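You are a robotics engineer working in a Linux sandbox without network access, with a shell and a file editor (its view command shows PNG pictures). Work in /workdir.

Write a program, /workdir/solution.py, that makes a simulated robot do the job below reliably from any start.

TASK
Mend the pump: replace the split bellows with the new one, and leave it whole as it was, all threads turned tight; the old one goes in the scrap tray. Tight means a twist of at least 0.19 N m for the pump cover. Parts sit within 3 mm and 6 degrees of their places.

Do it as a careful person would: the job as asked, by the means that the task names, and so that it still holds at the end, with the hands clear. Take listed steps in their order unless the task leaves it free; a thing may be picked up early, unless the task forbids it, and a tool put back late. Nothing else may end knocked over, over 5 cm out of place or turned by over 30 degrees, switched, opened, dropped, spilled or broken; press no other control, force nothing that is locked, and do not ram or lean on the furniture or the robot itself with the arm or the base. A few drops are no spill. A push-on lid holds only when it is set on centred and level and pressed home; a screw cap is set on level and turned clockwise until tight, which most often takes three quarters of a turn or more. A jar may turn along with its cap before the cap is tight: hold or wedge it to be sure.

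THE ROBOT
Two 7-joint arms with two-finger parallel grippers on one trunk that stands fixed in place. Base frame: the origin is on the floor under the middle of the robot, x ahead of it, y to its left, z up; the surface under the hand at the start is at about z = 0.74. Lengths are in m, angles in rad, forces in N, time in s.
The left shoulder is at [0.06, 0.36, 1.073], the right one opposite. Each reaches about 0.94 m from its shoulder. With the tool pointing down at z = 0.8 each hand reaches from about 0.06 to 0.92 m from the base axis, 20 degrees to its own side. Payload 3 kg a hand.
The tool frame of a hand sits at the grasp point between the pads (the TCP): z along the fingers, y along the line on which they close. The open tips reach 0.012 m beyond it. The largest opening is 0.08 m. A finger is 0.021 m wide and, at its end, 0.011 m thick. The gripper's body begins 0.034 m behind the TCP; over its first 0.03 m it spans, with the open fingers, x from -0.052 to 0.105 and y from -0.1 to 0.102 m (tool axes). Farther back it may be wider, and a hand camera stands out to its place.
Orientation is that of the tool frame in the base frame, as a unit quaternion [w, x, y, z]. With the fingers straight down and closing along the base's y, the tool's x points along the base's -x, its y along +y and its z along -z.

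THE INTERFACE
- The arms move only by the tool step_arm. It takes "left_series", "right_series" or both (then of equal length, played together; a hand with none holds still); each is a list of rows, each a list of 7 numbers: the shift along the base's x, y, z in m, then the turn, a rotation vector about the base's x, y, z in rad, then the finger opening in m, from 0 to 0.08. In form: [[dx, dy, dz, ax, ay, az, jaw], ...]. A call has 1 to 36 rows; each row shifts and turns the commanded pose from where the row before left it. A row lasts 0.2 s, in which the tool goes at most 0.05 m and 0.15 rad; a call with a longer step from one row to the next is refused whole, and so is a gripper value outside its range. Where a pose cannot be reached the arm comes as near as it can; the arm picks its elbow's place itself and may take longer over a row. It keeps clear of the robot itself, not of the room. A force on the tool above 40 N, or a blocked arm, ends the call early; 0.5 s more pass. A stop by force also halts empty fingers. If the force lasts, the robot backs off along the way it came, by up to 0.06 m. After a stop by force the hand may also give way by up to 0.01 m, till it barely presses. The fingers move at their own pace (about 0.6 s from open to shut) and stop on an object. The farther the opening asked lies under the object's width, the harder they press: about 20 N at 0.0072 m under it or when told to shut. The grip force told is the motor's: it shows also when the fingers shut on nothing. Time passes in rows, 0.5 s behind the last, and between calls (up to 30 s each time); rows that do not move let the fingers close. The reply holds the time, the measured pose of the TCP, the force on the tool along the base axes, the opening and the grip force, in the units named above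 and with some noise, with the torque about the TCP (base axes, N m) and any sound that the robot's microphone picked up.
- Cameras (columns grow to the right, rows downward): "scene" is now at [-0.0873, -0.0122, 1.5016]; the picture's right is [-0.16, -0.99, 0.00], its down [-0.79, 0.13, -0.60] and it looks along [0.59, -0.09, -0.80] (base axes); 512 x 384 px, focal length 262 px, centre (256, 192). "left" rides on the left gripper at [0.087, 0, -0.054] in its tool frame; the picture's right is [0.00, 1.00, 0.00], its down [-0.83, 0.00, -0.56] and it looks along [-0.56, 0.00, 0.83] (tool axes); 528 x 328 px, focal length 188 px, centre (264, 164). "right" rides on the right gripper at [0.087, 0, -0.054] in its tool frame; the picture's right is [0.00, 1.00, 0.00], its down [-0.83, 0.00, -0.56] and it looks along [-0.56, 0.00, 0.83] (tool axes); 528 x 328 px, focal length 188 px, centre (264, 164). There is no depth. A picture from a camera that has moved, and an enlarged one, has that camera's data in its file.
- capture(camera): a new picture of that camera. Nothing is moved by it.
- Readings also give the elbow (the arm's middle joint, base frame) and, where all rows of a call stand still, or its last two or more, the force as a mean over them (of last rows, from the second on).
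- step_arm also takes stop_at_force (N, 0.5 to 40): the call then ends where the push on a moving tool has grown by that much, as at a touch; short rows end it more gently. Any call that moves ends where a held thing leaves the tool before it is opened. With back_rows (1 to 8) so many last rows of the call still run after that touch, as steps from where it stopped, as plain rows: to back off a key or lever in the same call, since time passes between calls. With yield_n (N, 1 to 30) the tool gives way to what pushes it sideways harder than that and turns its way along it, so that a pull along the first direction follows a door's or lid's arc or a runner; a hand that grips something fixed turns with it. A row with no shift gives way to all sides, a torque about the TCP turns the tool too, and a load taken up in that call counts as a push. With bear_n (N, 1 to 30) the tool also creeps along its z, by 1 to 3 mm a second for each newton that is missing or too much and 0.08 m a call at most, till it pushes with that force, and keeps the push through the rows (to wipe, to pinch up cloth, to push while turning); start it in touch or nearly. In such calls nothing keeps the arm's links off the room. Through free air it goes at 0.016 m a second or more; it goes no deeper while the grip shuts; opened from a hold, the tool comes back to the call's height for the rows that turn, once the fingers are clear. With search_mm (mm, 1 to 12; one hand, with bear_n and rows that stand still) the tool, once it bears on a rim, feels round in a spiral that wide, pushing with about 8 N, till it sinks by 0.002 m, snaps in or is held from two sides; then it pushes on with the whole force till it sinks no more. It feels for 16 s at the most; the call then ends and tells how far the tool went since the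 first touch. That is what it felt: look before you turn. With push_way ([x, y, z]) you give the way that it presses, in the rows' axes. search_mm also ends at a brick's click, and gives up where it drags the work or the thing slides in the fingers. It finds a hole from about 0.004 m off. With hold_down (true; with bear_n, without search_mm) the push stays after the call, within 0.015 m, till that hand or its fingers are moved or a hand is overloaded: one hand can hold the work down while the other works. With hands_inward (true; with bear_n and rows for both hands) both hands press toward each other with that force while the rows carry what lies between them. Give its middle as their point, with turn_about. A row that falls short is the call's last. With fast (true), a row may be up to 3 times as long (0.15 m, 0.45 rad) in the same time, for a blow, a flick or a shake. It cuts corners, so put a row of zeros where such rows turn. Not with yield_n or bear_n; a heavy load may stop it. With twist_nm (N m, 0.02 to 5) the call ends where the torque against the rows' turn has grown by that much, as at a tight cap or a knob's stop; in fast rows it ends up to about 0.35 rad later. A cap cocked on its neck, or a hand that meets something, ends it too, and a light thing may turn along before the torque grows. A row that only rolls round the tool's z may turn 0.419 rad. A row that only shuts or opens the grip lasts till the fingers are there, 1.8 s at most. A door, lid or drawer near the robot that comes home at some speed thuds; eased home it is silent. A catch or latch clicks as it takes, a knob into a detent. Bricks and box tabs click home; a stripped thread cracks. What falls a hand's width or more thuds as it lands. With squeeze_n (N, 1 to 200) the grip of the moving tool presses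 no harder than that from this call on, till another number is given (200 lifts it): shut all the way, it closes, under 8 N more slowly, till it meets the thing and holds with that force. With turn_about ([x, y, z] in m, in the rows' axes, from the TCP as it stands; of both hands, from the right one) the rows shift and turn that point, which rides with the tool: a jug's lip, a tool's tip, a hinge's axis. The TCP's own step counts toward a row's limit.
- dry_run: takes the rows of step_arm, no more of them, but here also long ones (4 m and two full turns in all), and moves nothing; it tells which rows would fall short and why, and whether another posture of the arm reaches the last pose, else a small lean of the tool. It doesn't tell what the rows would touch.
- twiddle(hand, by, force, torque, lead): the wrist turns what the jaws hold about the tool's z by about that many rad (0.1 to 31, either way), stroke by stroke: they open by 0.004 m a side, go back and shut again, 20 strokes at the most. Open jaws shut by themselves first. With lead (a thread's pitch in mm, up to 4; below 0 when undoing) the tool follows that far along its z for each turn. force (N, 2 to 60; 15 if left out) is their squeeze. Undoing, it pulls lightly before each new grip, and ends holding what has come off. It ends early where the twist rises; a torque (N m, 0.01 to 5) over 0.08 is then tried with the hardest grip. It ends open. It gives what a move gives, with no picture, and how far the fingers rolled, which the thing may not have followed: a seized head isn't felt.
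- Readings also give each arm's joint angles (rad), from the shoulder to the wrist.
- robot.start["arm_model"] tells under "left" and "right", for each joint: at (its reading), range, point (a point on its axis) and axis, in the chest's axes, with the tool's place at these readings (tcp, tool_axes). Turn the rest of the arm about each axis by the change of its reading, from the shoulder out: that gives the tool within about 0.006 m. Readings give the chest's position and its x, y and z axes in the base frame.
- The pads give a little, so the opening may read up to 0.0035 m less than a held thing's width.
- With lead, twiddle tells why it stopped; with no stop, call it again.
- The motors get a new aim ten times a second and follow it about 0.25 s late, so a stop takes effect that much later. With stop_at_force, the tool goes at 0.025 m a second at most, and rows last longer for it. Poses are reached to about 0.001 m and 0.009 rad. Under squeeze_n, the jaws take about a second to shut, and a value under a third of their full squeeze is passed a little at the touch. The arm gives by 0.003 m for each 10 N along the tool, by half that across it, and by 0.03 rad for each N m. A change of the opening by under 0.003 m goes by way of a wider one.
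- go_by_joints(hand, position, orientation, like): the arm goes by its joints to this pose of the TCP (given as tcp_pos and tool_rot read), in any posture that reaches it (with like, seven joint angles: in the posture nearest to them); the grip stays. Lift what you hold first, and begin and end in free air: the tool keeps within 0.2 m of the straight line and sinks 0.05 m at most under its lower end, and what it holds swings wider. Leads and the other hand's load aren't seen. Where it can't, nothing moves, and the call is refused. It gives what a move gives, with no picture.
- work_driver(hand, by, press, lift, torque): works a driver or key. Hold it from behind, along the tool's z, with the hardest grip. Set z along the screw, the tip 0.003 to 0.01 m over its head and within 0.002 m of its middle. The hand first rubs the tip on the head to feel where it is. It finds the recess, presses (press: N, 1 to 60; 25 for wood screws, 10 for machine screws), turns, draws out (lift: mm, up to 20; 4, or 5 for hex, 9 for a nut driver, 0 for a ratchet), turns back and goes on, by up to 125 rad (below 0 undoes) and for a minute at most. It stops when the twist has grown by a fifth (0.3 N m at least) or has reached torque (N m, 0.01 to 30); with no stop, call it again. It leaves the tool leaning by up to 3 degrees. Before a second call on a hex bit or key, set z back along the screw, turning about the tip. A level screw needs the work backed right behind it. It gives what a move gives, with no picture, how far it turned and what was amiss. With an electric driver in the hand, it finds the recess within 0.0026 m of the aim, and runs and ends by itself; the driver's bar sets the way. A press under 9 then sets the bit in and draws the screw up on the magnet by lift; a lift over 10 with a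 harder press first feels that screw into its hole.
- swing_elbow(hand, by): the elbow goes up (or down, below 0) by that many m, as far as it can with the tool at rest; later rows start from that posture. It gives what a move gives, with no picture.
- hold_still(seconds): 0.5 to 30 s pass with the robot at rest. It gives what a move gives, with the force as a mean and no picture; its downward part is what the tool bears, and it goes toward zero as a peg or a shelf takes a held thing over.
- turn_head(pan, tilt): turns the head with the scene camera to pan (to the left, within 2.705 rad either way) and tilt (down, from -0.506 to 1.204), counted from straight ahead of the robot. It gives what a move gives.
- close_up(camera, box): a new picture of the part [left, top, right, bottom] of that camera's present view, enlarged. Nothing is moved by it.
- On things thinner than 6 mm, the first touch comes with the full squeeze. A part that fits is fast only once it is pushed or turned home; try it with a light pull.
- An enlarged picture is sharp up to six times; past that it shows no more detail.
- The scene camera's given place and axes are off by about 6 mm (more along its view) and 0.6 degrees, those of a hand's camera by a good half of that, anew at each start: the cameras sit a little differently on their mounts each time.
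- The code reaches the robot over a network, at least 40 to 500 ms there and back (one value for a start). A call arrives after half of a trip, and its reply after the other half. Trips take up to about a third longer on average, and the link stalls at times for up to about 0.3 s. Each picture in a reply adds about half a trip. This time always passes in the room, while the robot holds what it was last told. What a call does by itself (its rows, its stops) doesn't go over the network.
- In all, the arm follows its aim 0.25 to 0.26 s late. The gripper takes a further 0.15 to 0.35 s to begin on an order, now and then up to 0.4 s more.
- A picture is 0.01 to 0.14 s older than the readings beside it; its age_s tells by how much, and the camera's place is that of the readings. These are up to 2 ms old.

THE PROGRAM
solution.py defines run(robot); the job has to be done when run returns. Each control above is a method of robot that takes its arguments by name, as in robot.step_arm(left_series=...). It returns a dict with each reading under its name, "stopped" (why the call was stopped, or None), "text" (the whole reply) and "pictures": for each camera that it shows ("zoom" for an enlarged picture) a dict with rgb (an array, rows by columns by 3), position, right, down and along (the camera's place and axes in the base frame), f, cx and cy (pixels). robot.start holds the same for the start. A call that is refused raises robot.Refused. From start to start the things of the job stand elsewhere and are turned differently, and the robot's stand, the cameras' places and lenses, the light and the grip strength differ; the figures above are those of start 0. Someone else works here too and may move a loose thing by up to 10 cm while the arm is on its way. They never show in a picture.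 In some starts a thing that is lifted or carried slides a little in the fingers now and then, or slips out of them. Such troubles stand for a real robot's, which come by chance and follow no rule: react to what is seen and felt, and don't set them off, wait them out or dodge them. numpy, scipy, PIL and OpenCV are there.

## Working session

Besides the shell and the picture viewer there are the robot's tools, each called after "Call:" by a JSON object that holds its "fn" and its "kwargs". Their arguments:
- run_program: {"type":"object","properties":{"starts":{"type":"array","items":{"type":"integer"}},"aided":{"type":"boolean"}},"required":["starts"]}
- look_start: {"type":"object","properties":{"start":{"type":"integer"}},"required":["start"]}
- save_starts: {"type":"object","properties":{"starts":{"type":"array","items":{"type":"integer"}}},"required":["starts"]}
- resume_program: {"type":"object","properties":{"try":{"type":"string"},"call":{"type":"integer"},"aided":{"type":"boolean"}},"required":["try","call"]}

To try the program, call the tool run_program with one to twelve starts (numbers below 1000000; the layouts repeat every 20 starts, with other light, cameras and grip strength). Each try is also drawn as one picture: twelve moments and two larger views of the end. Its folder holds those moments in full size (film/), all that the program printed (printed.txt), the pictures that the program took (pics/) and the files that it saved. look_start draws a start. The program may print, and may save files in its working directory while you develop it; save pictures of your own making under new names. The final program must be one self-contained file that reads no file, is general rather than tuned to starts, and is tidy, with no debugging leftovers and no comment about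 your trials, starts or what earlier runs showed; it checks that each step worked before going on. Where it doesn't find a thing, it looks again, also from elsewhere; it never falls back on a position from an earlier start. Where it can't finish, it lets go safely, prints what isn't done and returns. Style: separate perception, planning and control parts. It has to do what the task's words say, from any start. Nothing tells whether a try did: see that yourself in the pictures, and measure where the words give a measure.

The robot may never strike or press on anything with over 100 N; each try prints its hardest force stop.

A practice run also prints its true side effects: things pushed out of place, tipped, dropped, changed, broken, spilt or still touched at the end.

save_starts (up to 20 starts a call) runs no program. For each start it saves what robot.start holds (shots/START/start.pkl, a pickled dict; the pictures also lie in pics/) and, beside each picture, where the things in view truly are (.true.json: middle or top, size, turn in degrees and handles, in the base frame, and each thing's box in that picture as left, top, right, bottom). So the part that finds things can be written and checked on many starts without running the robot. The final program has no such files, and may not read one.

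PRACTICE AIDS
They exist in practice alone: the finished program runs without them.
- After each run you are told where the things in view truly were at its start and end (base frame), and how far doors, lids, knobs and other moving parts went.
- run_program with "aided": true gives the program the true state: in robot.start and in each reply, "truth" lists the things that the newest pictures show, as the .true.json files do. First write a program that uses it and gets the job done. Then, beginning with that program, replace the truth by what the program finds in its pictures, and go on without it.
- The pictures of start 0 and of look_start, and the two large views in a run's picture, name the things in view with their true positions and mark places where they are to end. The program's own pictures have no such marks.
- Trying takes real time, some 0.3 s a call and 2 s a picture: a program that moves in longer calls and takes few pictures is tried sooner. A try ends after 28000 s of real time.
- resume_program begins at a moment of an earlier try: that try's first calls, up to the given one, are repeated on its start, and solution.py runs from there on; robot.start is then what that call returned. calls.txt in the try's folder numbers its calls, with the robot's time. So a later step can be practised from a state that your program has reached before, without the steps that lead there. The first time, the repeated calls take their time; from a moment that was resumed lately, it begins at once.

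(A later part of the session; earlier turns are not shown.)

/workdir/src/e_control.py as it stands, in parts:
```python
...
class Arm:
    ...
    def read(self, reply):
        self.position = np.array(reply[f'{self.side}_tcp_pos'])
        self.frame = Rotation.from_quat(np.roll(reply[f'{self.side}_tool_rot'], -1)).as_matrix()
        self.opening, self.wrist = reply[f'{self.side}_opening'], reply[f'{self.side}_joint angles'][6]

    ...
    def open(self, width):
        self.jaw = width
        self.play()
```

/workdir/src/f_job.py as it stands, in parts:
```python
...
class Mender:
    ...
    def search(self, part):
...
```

Call:
{"fn": "run_program", "kwargs": {"starts": [0,1,2,3,4,5], "aided": true}}

```text
start 0: the program ran to its end; ended at 862 s after 568 calls; force stops 0; side effects: none; picture: runs/016_start0/film.png
truly, at the start (base frame, m): new bellows middle [0.561, -0.054, 0.763], turned -6.0 degrees; pump button middle [0.48, -0.22, 0.818], turned -90.0 degrees; pump cover middle [0.48, -0.22, 0.814], turned -90.0 degrees; scrap tray top [0.408, -0.026, 0.744], turned -92.0 degrees; leaflet middle [0.761, -0.082, 0.873], turned -83.0 degrees; scrap tray middle [0.408, -0.026, 0.755], turned -92.0 degrees; pump lid housing middle [0.47, -0.22, 0.779], turned -90.0 degrees
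truly, at the end (base frame, m): new bellows middle [0.481, -0.22, 0.778], turned -6.0 degrees; pressure plate middle [0.481, -0.219, 0.792], turned -89.0 degrees; pump button middle [0.481, -0.221, 0.818], turned -87.0 degrees; pump cover middle [0.561, -0.52, 0.753], turned -86.0 degrees; split bellows middle [0.408, -0.026, 0.767], turned -89.0 degrees; scrap tray top [0.408, -0.026, 0.744], turned -92.0 degrees; pump lid housing middle [0.471, -0.221, 0.779], turned -90.0 degrees; spare stopper middle [0.45, -0.75, 0.755], turned 90.0 degrees
truly, parts that move: cream spares box left inner wall turns from 90 (shut) to 0 (open) degrees: 0 at the start, 0 to 0 on the way, 0 at the end; cream spares box left wall top turns from 90 (shut) to 0 (open) degrees: 0 at the start, 0 to 0 on the way, 0 at the end; cream spares box left back ear turns from 90 (shut) to 0 (open) degrees: 0 at the start, 0 to 0 on the way, 0 at the end; cream spares box left outer wall turns from 90 (shut) to 0 (open) degrees: -0 at the start, -0 to -0 on the way, -0 at the end; cream spares box left lid wing turns from 90 (shut) to 0 (open) degrees: 0 at the start, 0 to 0 on the way, 0 at the end; cream spares box left front ear turns from 90 (shut) to 0 (open) degrees: -0 at the start, -0 to -0 on the way, -0 at the end
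Gave up: the cover does not come tight. Not done: screw the cover on tight; make sure that the split bellows lies in the tray.

start 1: the program ran to its end; ended at 700 s after 396 calls; force stops 0; side effects: none; picture: runs/016_start1/film.png
truly, at the start (base frame, m): new bellows middle [0.704, 0.146, 0.763], turned -143.0 degrees; pump button middle [0.58, -0.02, 0.818], turned -90.0 degrees; pump cover middle [0.58, -0.02, 0.814], turned -90.0 degrees; scrap tray top [0.484, 0.154, 0.744], turned -84.0 degrees; pump lid housing middle [0.57, -0.02, 0.779], turned -90.0 degrees; scrap tray middle [0.484, 0.154, 0.755], turned -84.0 degrees; leaflet middle [0.926, -0.002, 0.873], turned -84.0 degrees
truly, at the end (base frame, m): new bellows middle [0.582, -0.023, 0.778], turned -142.0 degrees; pressure plate middle [0.582, -0.024, 0.792], turned -98.0 degrees; vent valve middle [0.58, -0.23, 0.754], turned -89.0 degrees; valve spring middle [0.509, -0.24, 0.75], turned -89.0 degrees; pump button middle [0.671, -0.209, 0.752], turned -89.0 degrees; pump cover middle [0.651, -0.33, 0.753], turned 65.0 degrees; split bellows middle [0.484, 0.154, 0.767], turned -89.0 degrees; scrap tray top [0.484, 0.154, 0.744], turned -84.0 degrees; spare stopper middle [0.55, -0.55, 0.755], turned 90.0 degrees; cream spares box left inner wall middle [0.557, -0.672, 0.741], turned to 0.0 degrees (shut 90.0, open 0.0); cream spares box left wall top middle [0.557, -0.704, 0.741], turned to 0.0 degrees (shut 90.0, open 0.0); cream spares box left front ear middle [0.474, -0.747, 0.741], turned to -0.0 degrees (shut 90.0, open 0.0); cream spares box left outer wall middle [0.557, -0.737, 0.741], turned to -0.0 degrees (shut 90.0, open 0.0)
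truly, parts that move: cream spares box left inner wall turns from 90 (shut) to 0 (open) degrees: 0 at the start, 0 to 0 on the way, 0 at the end; cream spares box left wall top turns from 90 (shut) to 0 (open) degrees: 0 at the start, 0 to 0 on the way, 0 at the end; cream spares box left front ear turns from 90 (shut) to 0 (open) degrees: -0 at the start, -0 to -0 on the way, -0 at the end; cream spares box left outer wall turns from 90 (shut) to 0 (open) degrees: -0 at the start, -0 to -0 on the way, -0 at the end; cream spares box left back ear turns from 90 (shut) to 0 (open) degrees: 0 at the start, 0 to 0 on the way, 0 at the end; cream spares box left lid wing turns from 90 (shut) to 0 (open) degrees: 0 at the start, 0 to 0 on the way, 0 at the end
Gave up: the pressure plate did not get to its place (None). Not done: put the pressure plate in; put the vent valve in; put the valve spring in; put the pump button in; screw the cover on tight; make sure that the split bellows lies in the tray.

start 2: the program ran to its end; ended at 869 s after 593 calls; force stops 0; side effects: none; picture: runs/016_start2/film.png
truly, at the start (base frame, m): new bellows middle [0.584, 0.165, 0.763], turned 28.0 degrees; pump button middle [0.43, -0.07, 0.818], turned -90.0 degrees; pump cover middle [0.43, -0.07, 0.814], turned -90.0 degrees; scrap tray top [0.427, 0.122, 0.744], turned -82.0 degrees; leaflet middle [0.774, -0.003, 0.873], turned -93.0 degrees; pump lid housing middle [0.42, -0.07, 0.779], turned -90.0 degrees; scrap tray middle [0.427, 0.122, 0.755], turned -82.0 degrees
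truly, at the end (base frame, m): new bellows middle [0.431, -0.07, 0.778], turned 25.0 degrees; pressure plate middle [0.431, -0.07, 0.792], turned -92.0 degrees; pump button middle [0.43, -0.068, 0.818], turned -80.0 degrees; pump cover middle [0.52, -0.369, 0.753], turned -82.0 degrees; split bellows middle [0.426, 0.121, 0.767], turned -89.0 degrees; scrap tray top [0.427, 0.122, 0.744], turned -82.0 degrees; spare stopper middle [0.4, -0.6, 0.755], turned 90.0 degrees; cream spares box left inner wall middle [0.407, -0.722, 0.741], turned to 0.0 degrees (shut 90.0, open 0.0); cream spares box left wall top middle [0.407, -0.754, 0.741], turned to 0.0 degrees (shut 90.0, open 0.0); cream spares box left outer wall middle [0.407, -0.787, 0.741], turned to -0.0 degrees (shut 90.0, open 0.0); cream spares box left back ear middle [0.489, -0.797, 0.741], turned to 0.0 degrees (shut 90.0, open 0.0); cream spares box left front ear middle [0.324, -0.797, 0.741], turned to -0.0 degrees (shut 90.0, open 0.0)
truly, parts that move: cream spares box left inner wall turns from 90 (shut) to 0 (open) degrees: 0 at the start, 0 to 0 on the way, 0 at the end; cream spares box left wall top turns from 90 (shut) to 0 (open) degrees: 0 at the start, 0 to 0 on the way, 0 at the end; cream spares box left outer wall turns from 90 (shut) to 0 (open) degrees: -0 at the start, -0 to -0 on the way, -0 at the end; cream spares box left back ear turns from 90 (shut) to 0 (open) degrees: 0 at the start, 0 to 0 on the way, 0 at the end; cream spares box left front ear turns from 90 (shut) to 0 (open) degrees: -0 at the start, -0 to -0 on the way, -0 at the end; cream spares box left lid wing turns from 90 (shut) to 0 (open) degrees: 0 at the start, 0 to 0 on the way, 0 at the end
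Gave up: the cover does not come tight. Not done: screw the cover on tight; make sure that the split bellows lies in the tray.

start 3: the program ran to its end; ended at 936 s after 626 calls; force stops 0; side effects: none; picture: runs/016_start3/film.png
truly, at the start (base frame, m): new bellows middle [0.702, 0.114, 0.763], turned 7.0 degrees; pump button middle [0.63, -0.07, 0.818], turned -90.0 degrees; pump cover middle [0.63, -0.07, 0.814], turned -90.0 degrees; scrap tray top [0.56, 0.207, 0.744], turned -98.0 degrees; pump lid housing middle [0.62, -0.07, 0.779], turned -90.0 degrees; scrap tray middle [0.56, 0.207, 0.755], turned -98.0 degrees
truly, at the end (base frame, m): new bellows middle [0.63, -0.071, 0.778], turned 4.0 degrees; pressure plate middle [0.63, -0.07, 0.792], turned -92.0 degrees; pump button middle [0.632, -0.071, 0.818], turned -81.0 degrees; pump cover middle [0.711, -0.359, 0.753], turned -77.0 degrees; scrap tray top [0.56, 0.207, 0.744], turned -98.0 degrees; spare stopper middle [0.6, -0.6, 0.755], turned 90.0 degrees; cream spares box left inner wall middle [0.607, -0.722, 0.741], turned to 0.0 degrees (shut 90.0, open 0.0); scrap tray middle [0.56, 0.207, 0.755], turned -98.0 degrees; cream spares box left wall top middle [0.607, -0.754, 0.741], turned to 0.0 degrees (shut 90.0, open 0.0); cream spares box left front ear middle [0.524, -0.797, 0.741], turned to -0.0 degrees (shut 90.0, open 0.0)
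truly, parts that move: cream spares box left inner wall turns from 90 (shut) to 0 (open) degrees: 0 at the start, 0 to 0 on the way, 0 at the end; cream spares box left wall top turns from 90 (shut) to 0 (open) degrees: 0 at the start, 0 to 0 on the way, 0 at the end; cream spares box left front ear turns from 90 (shut) to 0 (open) degrees: -0 at the start, -0 to -0 on the way, -0 at the end; cream spares box left back ear turns from 90 (shut) to 0 (open) degrees: 0 at the start, 0 to 0 on the way, 0 at the end; cream spares box left outer wall turns from 90 (shut) to 0 (open) degrees: -0 at the start, -0 to -0 on the way, -0 at the end; cream spares box left lid wing turns from 90 (shut) to 0 (open) degrees: 0 at the start, 0 to 0 on the way, 0 at the end
Once more: the right arm was stopped: stopped in row 1 (right hand): the held thing left the tool; the commanded pose is now the measured one.
Gave up: the cover does not come tight. Not done: screw the cover on tight; make sure that the split bellows lies in the tray.

start 4: the program ran to its end; ended at 879 s after 643 calls; force stops 0; side effects: none; picture: runs/016_start4/film.png
truly, at the start (base frame, m): new bellows middle [0.763, 0.124, 0.763], turned 122.0 degrees; pump button middle [0.63, -0.07, 0.818], turned -90.0 degrees; pump cover middle [0.63, -0.07, 0.814], turned -90.0 degrees; scrap tray top [0.564, 0.165, 0.744], turned -114.0 degrees; pump lid housing middle [0.62, -0.07, 0.779], turned -90.0 degrees; scrap tray middle [0.564, 0.165, 0.755], turned -114.0 degrees
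truly, at the end (base frame, m): new bellows middle [0.629, -0.073, 0.778], turned 115.0 degrees; pressure plate middle [0.629, -0.073, 0.792], turned -91.0 degrees; pump button middle [0.631, -0.073, 0.818], turned -79.0 degrees; pump cover middle [0.72, -0.37, 0.753], turned -82.0 degrees; scrap tray top [0.564, 0.165, 0.744], turned -114.0 degrees; spare stopper middle [0.6, -0.6, 0.755], turned 90.0 degrees; cream spares box left inner wall middle [0.607, -0.722, 0.741], turned to 0.0 degrees (shut 90.0, open 0.0); cream spares box left wall top middle [0.607, -0.754, 0.741], turned to 0.0 degrees (shut 90.0, open 0.0); cream spares box left front ear middle [0.524, -0.797, 0.741], turned to -0.0 degrees (shut 90.0, open 0.0)
truly, parts that move: cream spares box left inner wall turns from 90 (shut) to 0 (open) degrees: 0 at the start, 0 to 0 on the way, 0 at the end; cream spares box left wall top turns from 90 (shut) to 0 (open) degrees: 0 at the start, 0 to 0 on the way, 0 at the end; cream spares box left front ear turns from 90 (shut) to 0 (open) degrees: -0 at the start, -0 to -0 on the way, -0 at the end; cream spares box left back ear turns from 90 (shut) to 0 (open) degrees: 0 at the start, 0 to 0 on the way, 0 at the end; cream spares box left outer wall turns from 90 (shut) to 0 (open) degrees: -0 at the start, -0 to -0 on the way, -0 at the end; cream spares box left lid wing turns from 90 (shut) to 0 (open) degrees: 0 at the start, 0 to 0 on the way, 0 at the end
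Gave up: the cover does not come tight. Not done: screw the cover on tight; make sure that the split bellows lies in the tray.

start 5: the program ran to its end; ended at 1069 s after 661 calls; force stops 0; side effects: none; picture: runs/016_start5/film.png
truly, at the start (base frame, m): new bellows middle [0.781, 0.104, 0.763], turned 33.0 degrees; pump button middle [0.53, -0.12, 0.818], turned -90.0 degrees; pump cover middle [0.53, -0.12, 0.814], turned -90.0 degrees; scrap tray top [0.537, 0.073, 0.744], turned -83.0 degrees; pump lid housing middle [0.52, -0.12, 0.779], turned -90.0 degrees; scrap tray middle [0.537, 0.073, 0.755], turned -83.0 degrees; leaflet middle [0.884, -0.209, 0.873], turned -85.0 degrees; spare stopper middle [0.5, -0.65, 0.755], turned 90.0 degrees
truly, at the end (base frame, m): new bellows middle [0.53, -0.12, 0.778], turned 35.0 degrees; pressure plate middle [0.529, -0.121, 0.792], turned -88.0 degrees; pump button middle [0.529, -0.119, 0.818], turned 15.0 degrees; pump cover middle [0.61, -0.419, 0.753], turned -86.0 degrees; split bellows middle [0.537, 0.073, 0.767], turned -90.0 degrees; scrap tray top [0.537, 0.073, 0.744], turned -83.0 degrees; spare stopper middle [0.5, -0.65, 0.755], turned 90.0 degrees; cream spares box left inner wall middle [0.507, -0.772, 0.741], turned to 0.0 degrees (shut 90.0, open 0.0); cream spares box left wall top middle [0.507, -0.804, 0.741], turned to 0.0 degrees (shut 90.0, open 0.0)
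truly, parts that move: cream spares box left inner wall turns from 90 (shut) to 0 (open) degrees: 0 at the start, 0 to 0 on the way, 0 at the end; cream spares box left back ear turns from 90 (shut) to 0 (open) degrees: 0 at the start, 0 to 0 on the way, 0 at the end; cream spares box left outer wall turns from 90 (shut) to 0 (open) degrees: -0 at the start, -0 to -0 on the way, -0 at the end; cream spares box left lid wing turns from 90 (shut) to 0 (open) degrees: 0 at the start, 0 to 0 on the way, 0 at the end; cream spares box left front ear turns from 90 (shut) to 0 (open) degrees: -0 at the start, -0 to -0 on the way, -0 at the end; cream spares box left wall top turns from 90 (shut) to 0 (open) degrees: 0 at the start, 0 to 0 on the way, 0 at the end
Once more: it is not clear how the valve spring lies in the fingers.
Gave up: the cover does not come tight. Not done: screw the cover on tight; make sure that the split bellows lies in the tray.
```

```bash
cd /workdir/runs/ && sed -n '/PUT_IN pump cover/,$p' 016_start0/log.txt | cut -c1-330 | head -48; echo; grep -n -B3 -A25 'left the tool' 016_start3/log.txt | cut -c1-250 | head -60
```

```text
[293 431] PUT_IN pump cover right
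[293 431] FIND pump cover right
[295 436]    measure (0.5600 -0.5204 0.7395 tilt 0.0) sup 0.81 d [-0.8 -0.2  0. ] 0.4s
[295 436]    -> find ([0.56, -0.5204, 0.7528], ('truth', [0.56, -0.52, 0.753], 0))
[295 436] PICK pump cover right
[299 441]    measure (0.5605 -0.5201 0.7401 tilt 0.3) sup 0.73 d [0.4 0.3 0.5] 0.4s
[301 444]    -> pick ('op', 0.0569, 'grip', '(0.0004 0.0000 0.0275 tilt 179.8)', 'yaw', [-0.0, -0.0, -0.01])
[303 446]    measure_held (0.5601 -0.5214 0.8445 tilt 0.2) sup 0.73 slide [-0.   0.1  0.5] 0.5s
[305 450]    measure_held (0.4801 -0.2214 0.8448 tilt 0.3) sup 0.71 slide [ 0.4 -0.3 -0.4] 0.4s
[305 450] LOWER right
[310 458]    step [0.4799, -0.2201, 0.8337] F [-0.9, 0.4, 0.6] T [-0.01, 0.03, -0.01] op 0.0569 stopped in row 3 (right hand): the force on the tool changed by as much as was asked; the commanded pose now lies on the row's line, as far along as the tool got
[310 458]    -> lower ('gap 0.5', 'off', [0.0, -0.2])
[311 459] FIND pump cover right
[313 460]    measure (0.4792 -0.2202 0.8060 tilt 0.4) sup 0.79 d [-0.6  0.2 -0.2] 0.5s
[313 460]    -> find ([0.4793, -0.2201, 0.8192], ('truth', [0.479, -0.22, 0.819], 0))
[313 460] TIGHTEN right
[315 464] STROKE right
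[320 476]    -> stroke (-2.82, None)
[321 478] STROKE right
[327 491]    -> stroke (-2.82, None)
[328 493] STROKE right
[332 502]    step [0.4788, -0.2215, 0.8295] F [-0.2, 0.5, 1.5] T [0.03, 0.0, 0.03] op 0.0568 stopped in row 19 (right hand): the torque grew by the amount asked; the commanded pose is now the measured one
[334 504]    -> stroke (-1.65, 'stopped in row 19 (right hand): the torque grew by the amount asked; the commanded pose is now the measured one')
[335 505] FIND pump cover right
[337 507]    measure (0.4795 -0.2206 0.8013 tilt 0.4) sup 0.76 d [ 0.3 -0.5  0. ] 1.1s
[337 507]    -> find ([0.4796, -0.2206, 0.8146], ('truth', [0.48, -0.22, 0.814], 0))
[337 507]    -> tighten False
[337 507] UNSCREW right
[339 510] STROKE right
[344 518]    -> stroke (2.81, None)
[345 521] STROKE right
[351 530]    -> stroke (2.79, None)
[352 532] STROKE right
[359 541]    -> stroke (2.81, None)
[360 544] FIND pump cover right
[362 545]    measure (0.4813 -0.2203 0.8057 tilt 0.4) sup 0.73 d [1.8 0.3 0. ] 0.8s
[362 545]    -> find ([0.4814, -0.2203, 0.8189], ('truth', [0.481, -0.22, 0.819], 0))
[362 545] TAKE_OFF pump cover right
[362 545] FIND pump cover right
[364 547]    measure (0.4812 -0.2204 0.8057 tilt 0.4) sup 0.77 d [-0.1 -0.1  0. ] 0.6s
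[364 547]    -> find ([0.4813, -0.2204, 0.8189], ('truth', [0.481, -0.22, 0.819], 0))
[364 547] PICK pump cover right
[368 552]    measure (0.4813 -0.2205 0.8059 tilt 0.3) sup 0.72 d [-0.1 -0.1  0.2] 0.5s
[369 554]    -> pick ('op', 0.0564, 'grip', '(-0.0005 0.0001 0.0280 tilt 179.3)', 'yaw', [-0.01, 0.01, -0.01])
[369 554] PARK right
[371 556]    measure_held (0.4815 -0.2221 0.8450 tilt 0.3) sup 0.72 slide [-0.1 -0.1  0.3] 0.4s
[373 559]    measure_held (0.5611 -0.5195 0.8462 tilt 0.2) sup 0.72 slide [-0.3 -0.3  0.5] 0.4s
[374 559]    looks_empty True (0.5600 -0.5201 0.7397 tilt 0.0) 1.2s

39-[78 135]    -> pick ('op', 0.0434, 'grip', '(0.0001 -0.0000 0.0183 tilt 179.8)', 'yaw', [0.0, -0.01, -0.0])
40-[78 135] PARK right
41-[80 136]    measure_held (0.6313 -0.0685 0.8212 tilt 0.8) sup 0.59 slide [ -0.   -0.5 -16.9] 3.7s
42:[81 141]    step [0.631, -0.0681, 0.8562] F [-0.3, 0.9, -0.5] T [-0.01, -0.01, 0.02] op 0.0002 stopped in row 1 (right hand): the held thing left the tool; the commanded pose is now the measured one
43:[81 141]   TROUBLE in park the right arm was stopped: stopped in row 1 (right hand): the held thing left the tool; the commanded pose is now the measured one
44-[81 141] RECOVER right
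45-[84 144] FIND pump button right
46-[86 145]    measure (0.6260 -0.0650 0.8151 tilt 4.4) sup 0.37 d [-4.6  2.7 -6.1] 1.7s
47-[86 145]    measure (0.6313 -0.0676 0.8074 tilt 0.3) sup 0.78 d [0.5 2.4 0.9] 1.5s
48-[86 145]    -> find ([0.6312, -0.0676, 0.8197], ('truth', [0.631, -0.067, 0.818], 0))
49-[86 145] PICK pump button right
50-[89 152]    measure (0.6311 -0.0675 0.8069 tilt 0.2) sup 0.77 d [-0.1  0.  -0.6] 1.0s
51-[90 155]    -> pick ('op', 0.0431, 'grip', '(-0.0002 0.0000 0.0187 tilt 179.8)', 'yaw', [0.0, -0.01, -0.0])
52-[90 155] PARK right
53-[92 156]    measure_held (0.6303 -0.0668 0.8397 tilt 0.2) sup 0.61 slide [-0.  -0.3  0.4] 0.6s
54-[94 159]    measure_held (0.7308 -0.2400 0.8399 tilt 0.2) sup 0.73 slide [-0.2 -0.3 -0.4] 0.7s
55-[95 159]    looks_empty True (0.7307 -0.2399 0.7405 tilt 0.0) 0.3s
56-[95 159] LOWER right
57-[105 174]    step [0.7302, -0.2395, 0.7596] F [0.0, 0.5, -0.4] T [-0.01, 0.0, -0.03] op 0.0431 stopped in row 3 (right hand): the force on the tool changed by as much as was asked; the commanded pose now lies on the row's line, as far along as the
58-[105 174]    -> lower ('gap 0.3', 'off', [-0.3, -0.2])
59-[106 175] FIND pump button right
60-[108 176]    measure (0.7311 -0.2396 0.7408 tilt 0.2) sup 0.77 d [0.8 0.5 0. ] 0.8s
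61-[108 176]    -> find ([0.731, -0.2396, 0.7531], ('truth', [0.73, -0.24, 0.752], 0))
62-[108 176] TAKE_OFF valve spring right
63-[108 176] FIND valve spring right
64-[110 179]    measure (0.6322 -0.0681 0.8045 tilt 0.0) sup 0.77 d [1.6 1.8 0. ] 1.1s
65-[110 179]    -> find ([0.6322, -0.0681, 0.8145], ('truth', [0.631, -0.068, 0.814], 0))
66-[110 179] PICK valve spring right
67-[113 184]    measure (0.6322 -0.0680 0.8045 tilt 0.0) sup 0.53 d [-0.  0.  0.] 2.8s
68-[114 189]    -> pick ('op', 0.0138, 'grip', '(-0.0001 0.0000 0.0159 tilt 180.0)', 'yaw', [0.0, 0.0, -0.0])
```

```bash
cd /workdir/runs/ && sed -n '/PUT_IN new bellows/,$p' 016_start1/log.txt | cut -c1-200 | head -64; echo; grep -n -B9 -A25 'not clear how' 016_start5/log.txt | cut -c1-200 | head -50
```

```text
[184 343] PUT_IN new bellows right
[195 371]    step [0.5778, -0.0191, 0.8736] F [-1.5, 0.5, 0.1] T [-0.04, -0.02, 0.02] op 0.08 left hand out of reach, approached as far as the arm can: row 6 (row 6: joint 7 at its end (1 is at the sh
[197 375]    calibrate (0.5791 -0.0200 0.7505 tilt 0.0) sup 0.86 mount [-0.8 -0.8 -0.6 -0.7  4.1  5.8] 1.0s
[197 375] FIND new bellows left
[199 378]    measure (0.7037 0.1455 0.7409 tilt 0.1) sup 0.75 d [-0.4 -3.1  0.9] 1.0s
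[199 378]    -> find ([0.7037, 0.1455, 0.7639], ('truth', [0.704, 0.146, 0.763], 0))
[199 378] PICK new bellows left
[202 384]    measure (0.7033 0.1454 0.7409 tilt 0.1) sup 0.72 d [-0.5 -0.1  0. ] 0.6s
[205 390]    -> pick ('op', 0.0298, 'grip', '(-0.0008 -0.0001 0.0450 tilt 179.7)', 'yaw', [0.01, 0.0, 0.0])
[207 392]    measure_held (0.7029 0.1460 0.8204 tilt 0.1) sup 0.70 slide [ 0.4 -0.3 -0.6] 0.8s
[209 396]    measure_held (0.5811 -0.0197 0.8226 tilt 0.2) sup 0.63 slide [-0.3 -0.3  0.5] 0.7s
[209 396] LOWER left
[214 407]    step [0.5801, -0.0203, 0.8011] F [0.1, 0.6, 0.5] T [-0.01, -0.03, -0.02] op 0.0298 stopped in row 4 (left hand): the force on the tool changed by as much as was asked; the commanded pose 
[214 407]    -> lower ('gap 0.9', 'off', [0.7, -0.4])
[215 409] FIND new bellows left
[217 410]    measure (0.5799 -0.0210 0.7559 tilt 0.2) sup 0.79 d [-0.8 -0.4  0. ] 1.2s
[217 410]    -> find ([0.58, -0.0211, 0.7789], ('truth', [0.58, -0.021, 0.778], 0))
[217 410] PUT_IN pressure plate left
[219 418] FIND pressure plate right
[221 420]    measure (0.5098 -0.3408 0.7396 tilt 0.2) sup 0.94 d [-0.1 -0.1  0. ] 0.4s
[221 420]    -> find ([0.5098, -0.3408, 0.7466], ('truth', [0.51, -0.341, 0.747], 0))
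[221 420] PICK pressure plate right
[224 426]    measure (0.5093 -0.3403 0.7403 tilt 0.3) sup 0.78 d [-0.5  0.5  0.6] 0.4s
[226 430]    -> pick ('op', 0.0452, 'grip', '(0.0003 -0.0000 0.0171 tilt 179.7)', 'yaw', [0.0, 0.0, 0.0])
[228 432]    measure_held (0.5078 -0.3403 0.8242 tilt 0.2) sup 0.75 slide [-0.2  0.3  0.5] 0.4s
[230 436]    measure_held (0.5805 -0.0200 0.8205 tilt 0.1) sup 0.80 slide [-0.3 -0.   0.1] 0.4s
[230 436] LOWER right
[237 449]    step [0.5817, -0.0214, 0.8023] F [0.0, -0.8, -0.6] T [0.01, -0.01, 0.02] op 0.0452 stopped in row 4 (right hand): the force on the tool changed by as much as was asked; the commanded pose
[237 449]    -> lower ('gap 0.7', 'off', [0.8, 0.1])
[238 450] FIND pressure plate right
[240 452]    measure (0.5817 -0.0226 0.7857 tilt 0.1) sup 0.93 d [ 0.9 -1.5  0. ] 1.1s
[240 452]    measure (0.5809 -0.0222 0.7559 tilt 0.2) sup 0.65 d [ 1.  -1.2  0. ] 0.7s
[240 452]    -> find ([0.5817, -0.0226, 0.7927], ('truth', [0.582, -0.022, 0.792], 0))
[240 452] FIND pressure plate right
[242 456]    measure (0.5816 -0.0226 0.7857 tilt 0.1) sup 0.92 d [-0.1 -0.1  0. ] 0.9s
[242 456]    measure (0.5808 -0.0222 0.7559 tilt 0.2) sup 0.65 d [-0.1 -0.   0. ] 0.6s
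[242 456]    -> find ([0.5816, -0.0226, 0.7927], ('truth', [0.582, -0.022, 0.792], 0))
[242 456] PICK pressure plate right
[245 463]    step [0.5822, -0.0227, 0.804] F [0.9, 0.3, 0.4] T [0.0, 0.01, 0.01] op 0.0654 stopped in row 4 (right hand): the force on the tool changed by as much as was asked; the commanded pose now 
[246 463]    measure (0.5808 -0.0223 0.7857 tilt 0.1) sup 0.82 d [-0.8  0.3  0. ] 0.6s
[248 467]    -> pick ('op', 0.0451, 'grip', '(-0.0002 -0.0000 0.0170 tilt 179.8)', 'yaw', [0.0, 0.0, 0.0])
[250 469]    measure_held (0.5793 -0.0231 0.8217 tilt 0.1) sup 0.79 slide [-1.4  0.1 -0.1] 0.5s
[252 472]    measure_held (0.5818 -0.0222 0.8216 tilt 0.1) sup 0.78 slide [-0.4  0.1 -0. ] 0.4s
[252 472] LOWER right
[258 482]    step [0.5831, -0.0227, 0.8027] F [-0.6, 0.3, 0.3] T [0.01, -0.01, 0.02] op 0.0451 stopped in row 3 (right hand): the force on the tool changed by as much as was asked; the commanded pose 
[258 482]    -> lower ('gap 0.6', 'off', [0.5, -0.1])
[259 484] FIND pressure plate right
[261 486]    measure (0.5825 -0.0237 0.7856 tilt 0.1) sup 0.93 d [ 1.  -1.2  0. ] 0.9s
[261 486]    measure (0.5816 -0.0230 0.7559 tilt 0.2) sup 0.63 d [ 0.8 -0.8  0. ] 0.6s
[261 486]    -> find ([0.5825, -0.0237, 0.7926], ('truth', [0.583, -0.023, 0.792], 0))
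[261 486] FIND pressure plate right
[263 489]    measure (0.5828 -0.0234 0.7856 tilt 0.1) sup 0.90 d [0.3 0.3 0. ] 1.1s
[263 489]    measure (0.5819 -0.0227 0.7559 tilt 0.2) sup 0.64 d [0.3 0.3 0. ] 0.7s
[263 489]    -> find ([0.5828, -0.0234, 0.7926], ('truth', [0.583, -0.023, 0.792], 0))
[263 489] PICK pressure plate right
[266 496]    step [0.5834, -0.0231, 0.804] F [0.2, -0.7, 0.7] T [-0.04, 0.01, -0.05] op 0.0655 stopped in row 4 (right hand): the force on the tool changed by as much as was asked; the commanded pose 
[267 496]    measure (0.5822 -0.0232 0.7856 tilt 0.1) sup 0.81 d [-0.6  0.1  0. ] 0.9s
[271 504]    -> pick ('op', 0.0451, 'grip', '(-0.0000 0.0000 0.0156 tilt 179.9)', 'yaw', [0.0, 0.0, -0.0])
[273 505]    measure_held (0.5805 -0.0230 0.8218 tilt 0.1) sup 0.78 slide [-1.7  0.4 -0.1] 0.5s
[275 508]    measure_held (0.5834 -0.0231 0.8216 tilt 0.1) sup 0.79 slide [-0.4 -0.2 -0.2] 0.4s
[275 508] LOWER right
[282 520]    step [0.5844, -0.0228, 0.8011] F [0.2, 0.9, 0.2] T [0.03, -0.04, 0.0] op 0.0451 stopped in row 3 (right hand): the force on the tool changed by as much as was asked; the commanded pose no
[282 520]    -> lower ('gap 0.2', 'off', [0.3, 0.2])
[283 522] FIND pressure plate right
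```

```bash
cd /workdir/runs/ && cat > ../dev/drift.py <<'EOF'
import re,sys,glob,collections,numpy as np
rows=collections.defaultdict(list)
for f in sorted(sum((glob.glob(p+'/log.txt') for p in sys.argv[1:]),[])):
    L=open(f).read().split('\n')
    for i,l in enumerate(L):
        if '-> lower' in l and 'FIND' in L[i+1] and 'measure' in L[i+2]:
            name=L[i+1].split('FIND ')[1]
            d=np.array(re.search(r'd \[(.*?)\]',L[i+2]).group(1).split(),float)
            off=eval(re.search(r"'off', (\[.*?\])",l).group(1)); z=float(re.search(r'\((\S+) (\S+) (\S+)',L[i+2]).group(3))
            rows[name,'pump' if z>0.752 else 'table'].append((f.split('/')[0][-2:],d[:2],off))
for k,v in rows.items():
    print(k,' '.join('%s(%.1f,%.1f|%.1f,%.1f)'%(a,*d,*o) for a,d,o in v[:9]))
EOF
python3 ../dev/drift.py 016_start*; grep -B14 -A25 'not clear how' 016_start5/log.txt | cut -c1-200 | head -70; grep -h 'TROUBLE\|SEARCH' 016_*/log.txt | cut -c1-150
```

```text
('pump cover right', 'table') t0(0.5,0.2|0.3,-0.3) t0(0.3,0.5|-0.0,-0.4) t0(0.3,-0.5|0.2,-0.9) t0(0.5,-0.0|0.7,-0.2) t1(0.4,-0.6|0.6,0.6) t2(0.2,0.3|0.1,-0.1) t2(0.3,0.3|0.2,-0.5) t2(-1.5,0.0|0.7,1.2) t2(0.5,0.4|0.2,0.8)
('pump button right', 'table') t0(-0.0,0.4|0.1,-0.5) t1(0.5,0.6|0.4,0.6) t2(0.2,0.3|1.3,0.0) t3(0.8,0.5|-0.3,-0.2) t4(-0.4,-0.4|-0.3,-0.3) t5(-0.4,0.2|0.8,-0.2)
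('valve spring right', 'table') t0(0.1,0.2|-0.5,-0.1) t1(-0.9,-0.0|-0.3,0.3) t2(0.4,0.2|-0.6,-0.0) t3(-0.6,-1.2|0.7,0.1) t4(-1.1,0.6|-0.1,0.1) t5(0.4,0.2|0.2,0.1) t5(0.0,-0.3|0.2,-0.7)
('vent valve right', 'table') t0(-0.2,0.2|0.3,-0.3) t1(-0.1,-0.0|-0.1,0.3) t2(-0.0,0.2|-0.4,-0.2) t3(0.2,0.5|-0.1,0.5) t4(0.2,0.3|-0.8,-0.3) t5(-0.5,-0.1|0.3,-0.0)
('pressure plate right', 'table') t0(0.1,0.2|0.0,-0.1) t1(0.5,-0.4|-0.7,-0.1) t2(0.6,0.3|0.1,-0.6) t3(0.3,0.3|-0.3,-1.1) t4(0.1,0.0|-0.3,-0.6) t5(-0.3,-0.0|0.1,0.9)
('split bellows right', 'table') t0(0.3,0.0|0.2,-0.5) t1(-0.2,-0.4|0.3,0.6) t2(0.5,-0.2|-1.5,-0.4) t3(1.6,-0.5|0.8,-0.2) t4(0.5,0.5|0.7,-0.2) t5(0.3,-1.3|0.1,1.2)
('new bellows right', 'pump') t0(-0.1,-0.3|0.3,-0.1) t2(0.0,0.5|0.2,-0.5) t5(-0.1,-0.2|-0.8,0.4)
('pressure plate right', 'pump') t0(0.3,-0.0|0.3,0.7) t1(0.9,-1.5|0.8,0.1) t1(1.0,-1.2|0.5,-0.1) t1(0.3,-0.8|0.3,0.2) t1(0.1,-0.4|0.2,0.2) t1(-0.7,-1.4|0.2,-0.0) t1(0.3,-0.3|0.1,-0.1) t1(-0.1,-0.8|0.5,0.4) t1(0.5,-1.3|-0.4,-0.3)
('vent valve right', 'pump') t0(-0.1,-0.1|0.2,0.5) t2(0.1,0.3|-0.1,0.7) t3(0.3,-0.3|0.2,-0.3) t4(-0.1,0.1|0.2,0.4) t5(-0.8,-0.1|-0.3,0.3)
('valve spring right', 'pump') t0(0.0,-0.3|-0.2,0.3) t2(-0.4,-1.2|-0.0,0.3) t3(0.2,-0.9|0.1,0.2) t4(0.0,1.0|0.4,0.1) t4(-0.0,-0.5|0.6,-0.5) t5(-0.2,1.1|0.1,-1.3)
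('pump button right', 'pump') t0(0.5,-0.2|0.8,-0.2) t2(0.6,0.2|-1.2,-0.1) t3(0.5,0.1|-0.9,0.3) t4(-0.0,-0.1|0.0,0.3) t5(0.5,-0.6|-0.1,-0.0)
('pump cover right', 'pump') t0(-0.6,0.2|0.0,-0.2) t0(-0.0,-0.2|0.4,0.6) t0(0.2,-0.8|-0.2,0.1) t2(0.2,0.1|-0.1,-0.6) t2(0.0,-0.4|-0.5,-0.4) t2(0.4,1.0|-0.8,-0.7) t3(0.5,-1.2|-0.2,0.2) t3(0.4,-0.9|0.6,0.4) t3(0.6,-0.2|1.3,0.2)
('new bellows left', 'pump') t1(-0.8,-0.4|0.7,-0.4) t3(0.2,0.4|-0.2,0.3) t4(-0.0,0.3|0.1,0.4) t5(0.8,0.0|0.4,0.9)
[393 692]   TROUBLE in put_in the pressure plate did not get to its place (None)
[81 141]   TROUBLE in park the right arm was stopped: stopped in row 1 (right hand): the held thing left the tool; the commanded pose is now the measu
```

```bash
cd /workdir/runs/ && grep -B12 -A28 'RECOVER' 016_start5/log.txt | cut -c1-170 | head -70
```

```text
[300 481]    measure (0.5283 -0.1193 0.7938 tilt 0.0) sup 0.83 d [-0.8 -0.1  0. ] 0.8s
[300 481]    -> find ([0.5283, -0.1193, 0.8083], ('truth', [0.529, -0.12, 0.807], 0))
[300 481] PUT_IN valve spring right
[300 481] FIND valve spring right
[302 484]    measure (0.4706 -0.3294 0.7399 tilt 0.2) sup 0.78 d [-0.1 -0.2  0. ] 1.1s
[302 484]    -> find ([0.4706, -0.3294, 0.7499], ('truth', [0.47, -0.33, 0.75], 0))
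[302 484] PICK valve spring right
[303 484] DRY every row is in reach
[306 491]    measure (0.4711 -0.3286 0.7399 tilt 0.2) sup 0.58 d [0.5 0.8 0. ] 2.3s
[308 497]    -> pick ('op', 0.0137, 'grip', '(-0.0005 -0.0000 0.0166 tilt 179.8)', 'yaw', [0.0, 0.0, 1.0])
[310 499]    measure_held (0.4693 -0.3285 0.8376 tilt 0.1) sup 0.56 slide [-0.6 -1.   0.6] 0.6s
[312 502]    measure_held (0.5382 -0.1219 0.8272 tilt 27.2) sup 0.39 slide [15.2  0.  -9.9] 4.9s
[312 502] RECOVER right
[313 509] PARK right
[315 511]    measure_held (0.4730 -0.3314 0.8392 tilt 0.2) sup 0.58 slide [0.3 0.6 0.3] 0.7s
[316 511]    looks_empty True (0.4701 -0.3295 0.7403 tilt 0.0) 0.1s
[316 511] LOWER right
[317 511] DRY every row is in reach
[330 532]    step [0.471, -0.3302, 0.7564] F [0.2, 0.3, -0.4] T [0.02, -0.01, 0.0] op 0.0137 stopped in row 3 (right hand): the force on the tool changed by as much as wa
[330 532]    -> lower ('gap 0.4', 'off', [0.2, -0.7])
[333 535] FIND valve spring right
[335 538]    measure (0.4703 -0.3306 0.7407 tilt 0.2) sup 0.77 d [ 0.  -0.3  0. ] 1.1s
[335 538]    -> find ([0.4703, -0.3306, 0.7507], ('truth', [0.47, -0.331, 0.75], 0))
[335 538] PICK valve spring right
[336 538] DRY every row is in reach
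[340 545]    measure (0.4703 -0.3308 0.7407 tilt 0.2) sup 0.60 d [ 0.1 -0.3  0. ] 2.2s
[343 553]    -> pick ('op', 0.0139, 'grip', '(-0.0001 -0.0001 0.0153 tilt 179.6)', 'yaw', [0.01, 0.0, 1.0])
[345 555]    measure_held (0.4716 -0.3304 0.8349 tilt 0.2) sup 0.57 slide [ 0. -0.  0.] 0.7s
[347 558]    measure_held (0.5261 -0.1202 0.8362 tilt 0.1) sup 0.62 slide [-0.2 -0.2  0.2] 0.8s
[347 558] LOWER right
[355 570]    step [0.5284, -0.1204, 0.8195] F [-0.2, -0.3, 0.3] T [-0.02, 0.03, 0.0] op 0.0139 stopped in row 4 (right hand): the force on the tool changed by as much as 
[355 570]    -> lower ('gap 0.1', 'off', [0.1, -1.3])
[356 572] FIND valve spring right
[358 573]    measure (0.5282 -0.1195 0.8044 tilt 0.1) sup 0.66 d [-0.2  1.1  0. ] 1.1s
[358 573]    -> find ([0.5282, -0.1195, 0.8144], ('truth', [0.528, -0.12, 0.814], 0))
[358 573] PUT_IN pump button right
[358 573] FIND pump button right
[360 576]    measure (0.6306 -0.2993 0.7406 tilt 0.2) sup 0.78 d [0.1 0.3 0. ] 0.8s
[360 576]    -> find ([0.6305, -0.2993, 0.7529], ('truth', [0.63, -0.3, 0.752], 0))
[360 576] PICK pump button right
[364 582]    measure (0.6308 -0.2992 0.7406 tilt 0.2) sup 0.75 d [0.2 0.1 0. ] 0.9s
--
[640 1037]    measure (0.5300 -0.1187 0.8067 tilt 0.5) sup 0.72 d [0.1 0.1 0.4] 0.4s
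[643 1042]    -> pick ('op', 0.0569, 'grip', '(-0.0006 -0.0001 0.0283 tilt 178.8)', 'yaw', [0.0, 0.01, 0.01])
[643 1042] PARK right
[645 1043]    measure_held (0.5299 -0.1186 0.8443 tilt 0.5) sup 0.70 slide [-0.4  0.6 -0.2] 0.4s
[647 1047]    measure_held (0.6078 -0.4164 0.8443 tilt 0.2) sup 0.72 slide [-0.  -0.7  0.8] 0.4s
[648 1047]    looks_empty True (0.6101 -0.4195 0.7403 tilt 0.0) 1.2s
[648 1047] LOWER right
[655 1061]    step [0.6106, -0.4191, 0.769] F [-0.7, 0.0, 1.2] T [0.0, 0.0, 0.03] op 0.0569 stopped in row 2 (right hand): the force on the tool changed by as much as was
[655 1061]    -> lower ('gap 1.1', 'off', [0.3, 0.3])
[656 1062] FIND pump cover right
[658 1064]    measure (0.6104 -0.4187 0.7405 tilt 0.1) sup 0.78 d [ 0.   0.4 -0.9] 0.4s
[658 1064]    -> find ([0.6104, -0.4187, 0.7537], ('truth', [0.61, -0.419, 0.753], 0))
[658 1064] RECOVER right
[661 1069] END
```

```bash
cd /workdir && cat > dev/pics.py <<'EOF'
"""pics.py run call [call...] : montage of the pictures taken at these calls"""
import sys,os,subprocess,glob
run=sys.argv[1] if os.path.isdir(sys.argv[1]) else 'runs/'+sys.argv[1]
calls=[l.split() for l in open(run+'/calls.txt') if l.strip() and l.split()[0].isdigit()]
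shots=[(int(c[0]),c[3]) for c in calls if c[3] in('close_up','capture')]
files=[f for f in sorted(glob.glob(run+'/pics/*.png'),key=lambda f:int(os.path.basename(f).split('_')[0])) if not os.path.basename(f).startswith('000')]
assert len(files)==len(shots),(len(files),len(shots))
m={c:f for (c,_),f in zip(shots,files)}
if __name__=='__main__':
    sel=[]
    for a in sys.argv[2:]:
        lo,hi=(map(int,a.split('-')) if '-' in a else (int(a),int(a)))
        sel+=[m[c] for c in sorted(m) if lo<=c<=hi]
    print([ (c,os.path.basename(f)) for c,f in m.items() if f in sel])
    subprocess.run(['python3','dev/mont.py','m1.png',str(min(len(sel),4 if len(sel)>6 else 3))]+sel)
EOF
python3 dev/pics.py 016_start5 302-315 347; cat dev/mont.py
```

```text
[(302, '344_zoom.png'), (306, '348_zoom.png'), (310, '352_zoom.png'), (312, '354_zoom.png'), (315, '358_zoom.png'), (347, '391_zoom.png')]
import sys
from PIL import Image, ImageDraw
import os
out=sys.argv[1]; cols=int(sys.argv[2]); fs=[f for f in sys.argv[3:] if os.path.exists(f)]
if os.path.exists(out): os.remove(out)
ims=[Image.open(f).convert('RGB') for f in fs]
w=max(i.width for i in ims); h=max(i.height for i in ims)
rows=(len(ims)+cols-1)//cols
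W=Image.new('RGB',(w*cols,h*rows))
d=ImageDraw.Draw(W)
for k,i in enumerate(ims):
    W.paste(i,((k%cols)*w,(k//cols)*h)); d.text(((k%cols)*w+3,(k//cols)*h+3),fs[k].split('/')[-1],fill=(255,255,0))
if W.width>1600: W=W.resize((1600,W.height*1600//W.width),Image.LANCZOS)
W.save(out)
```

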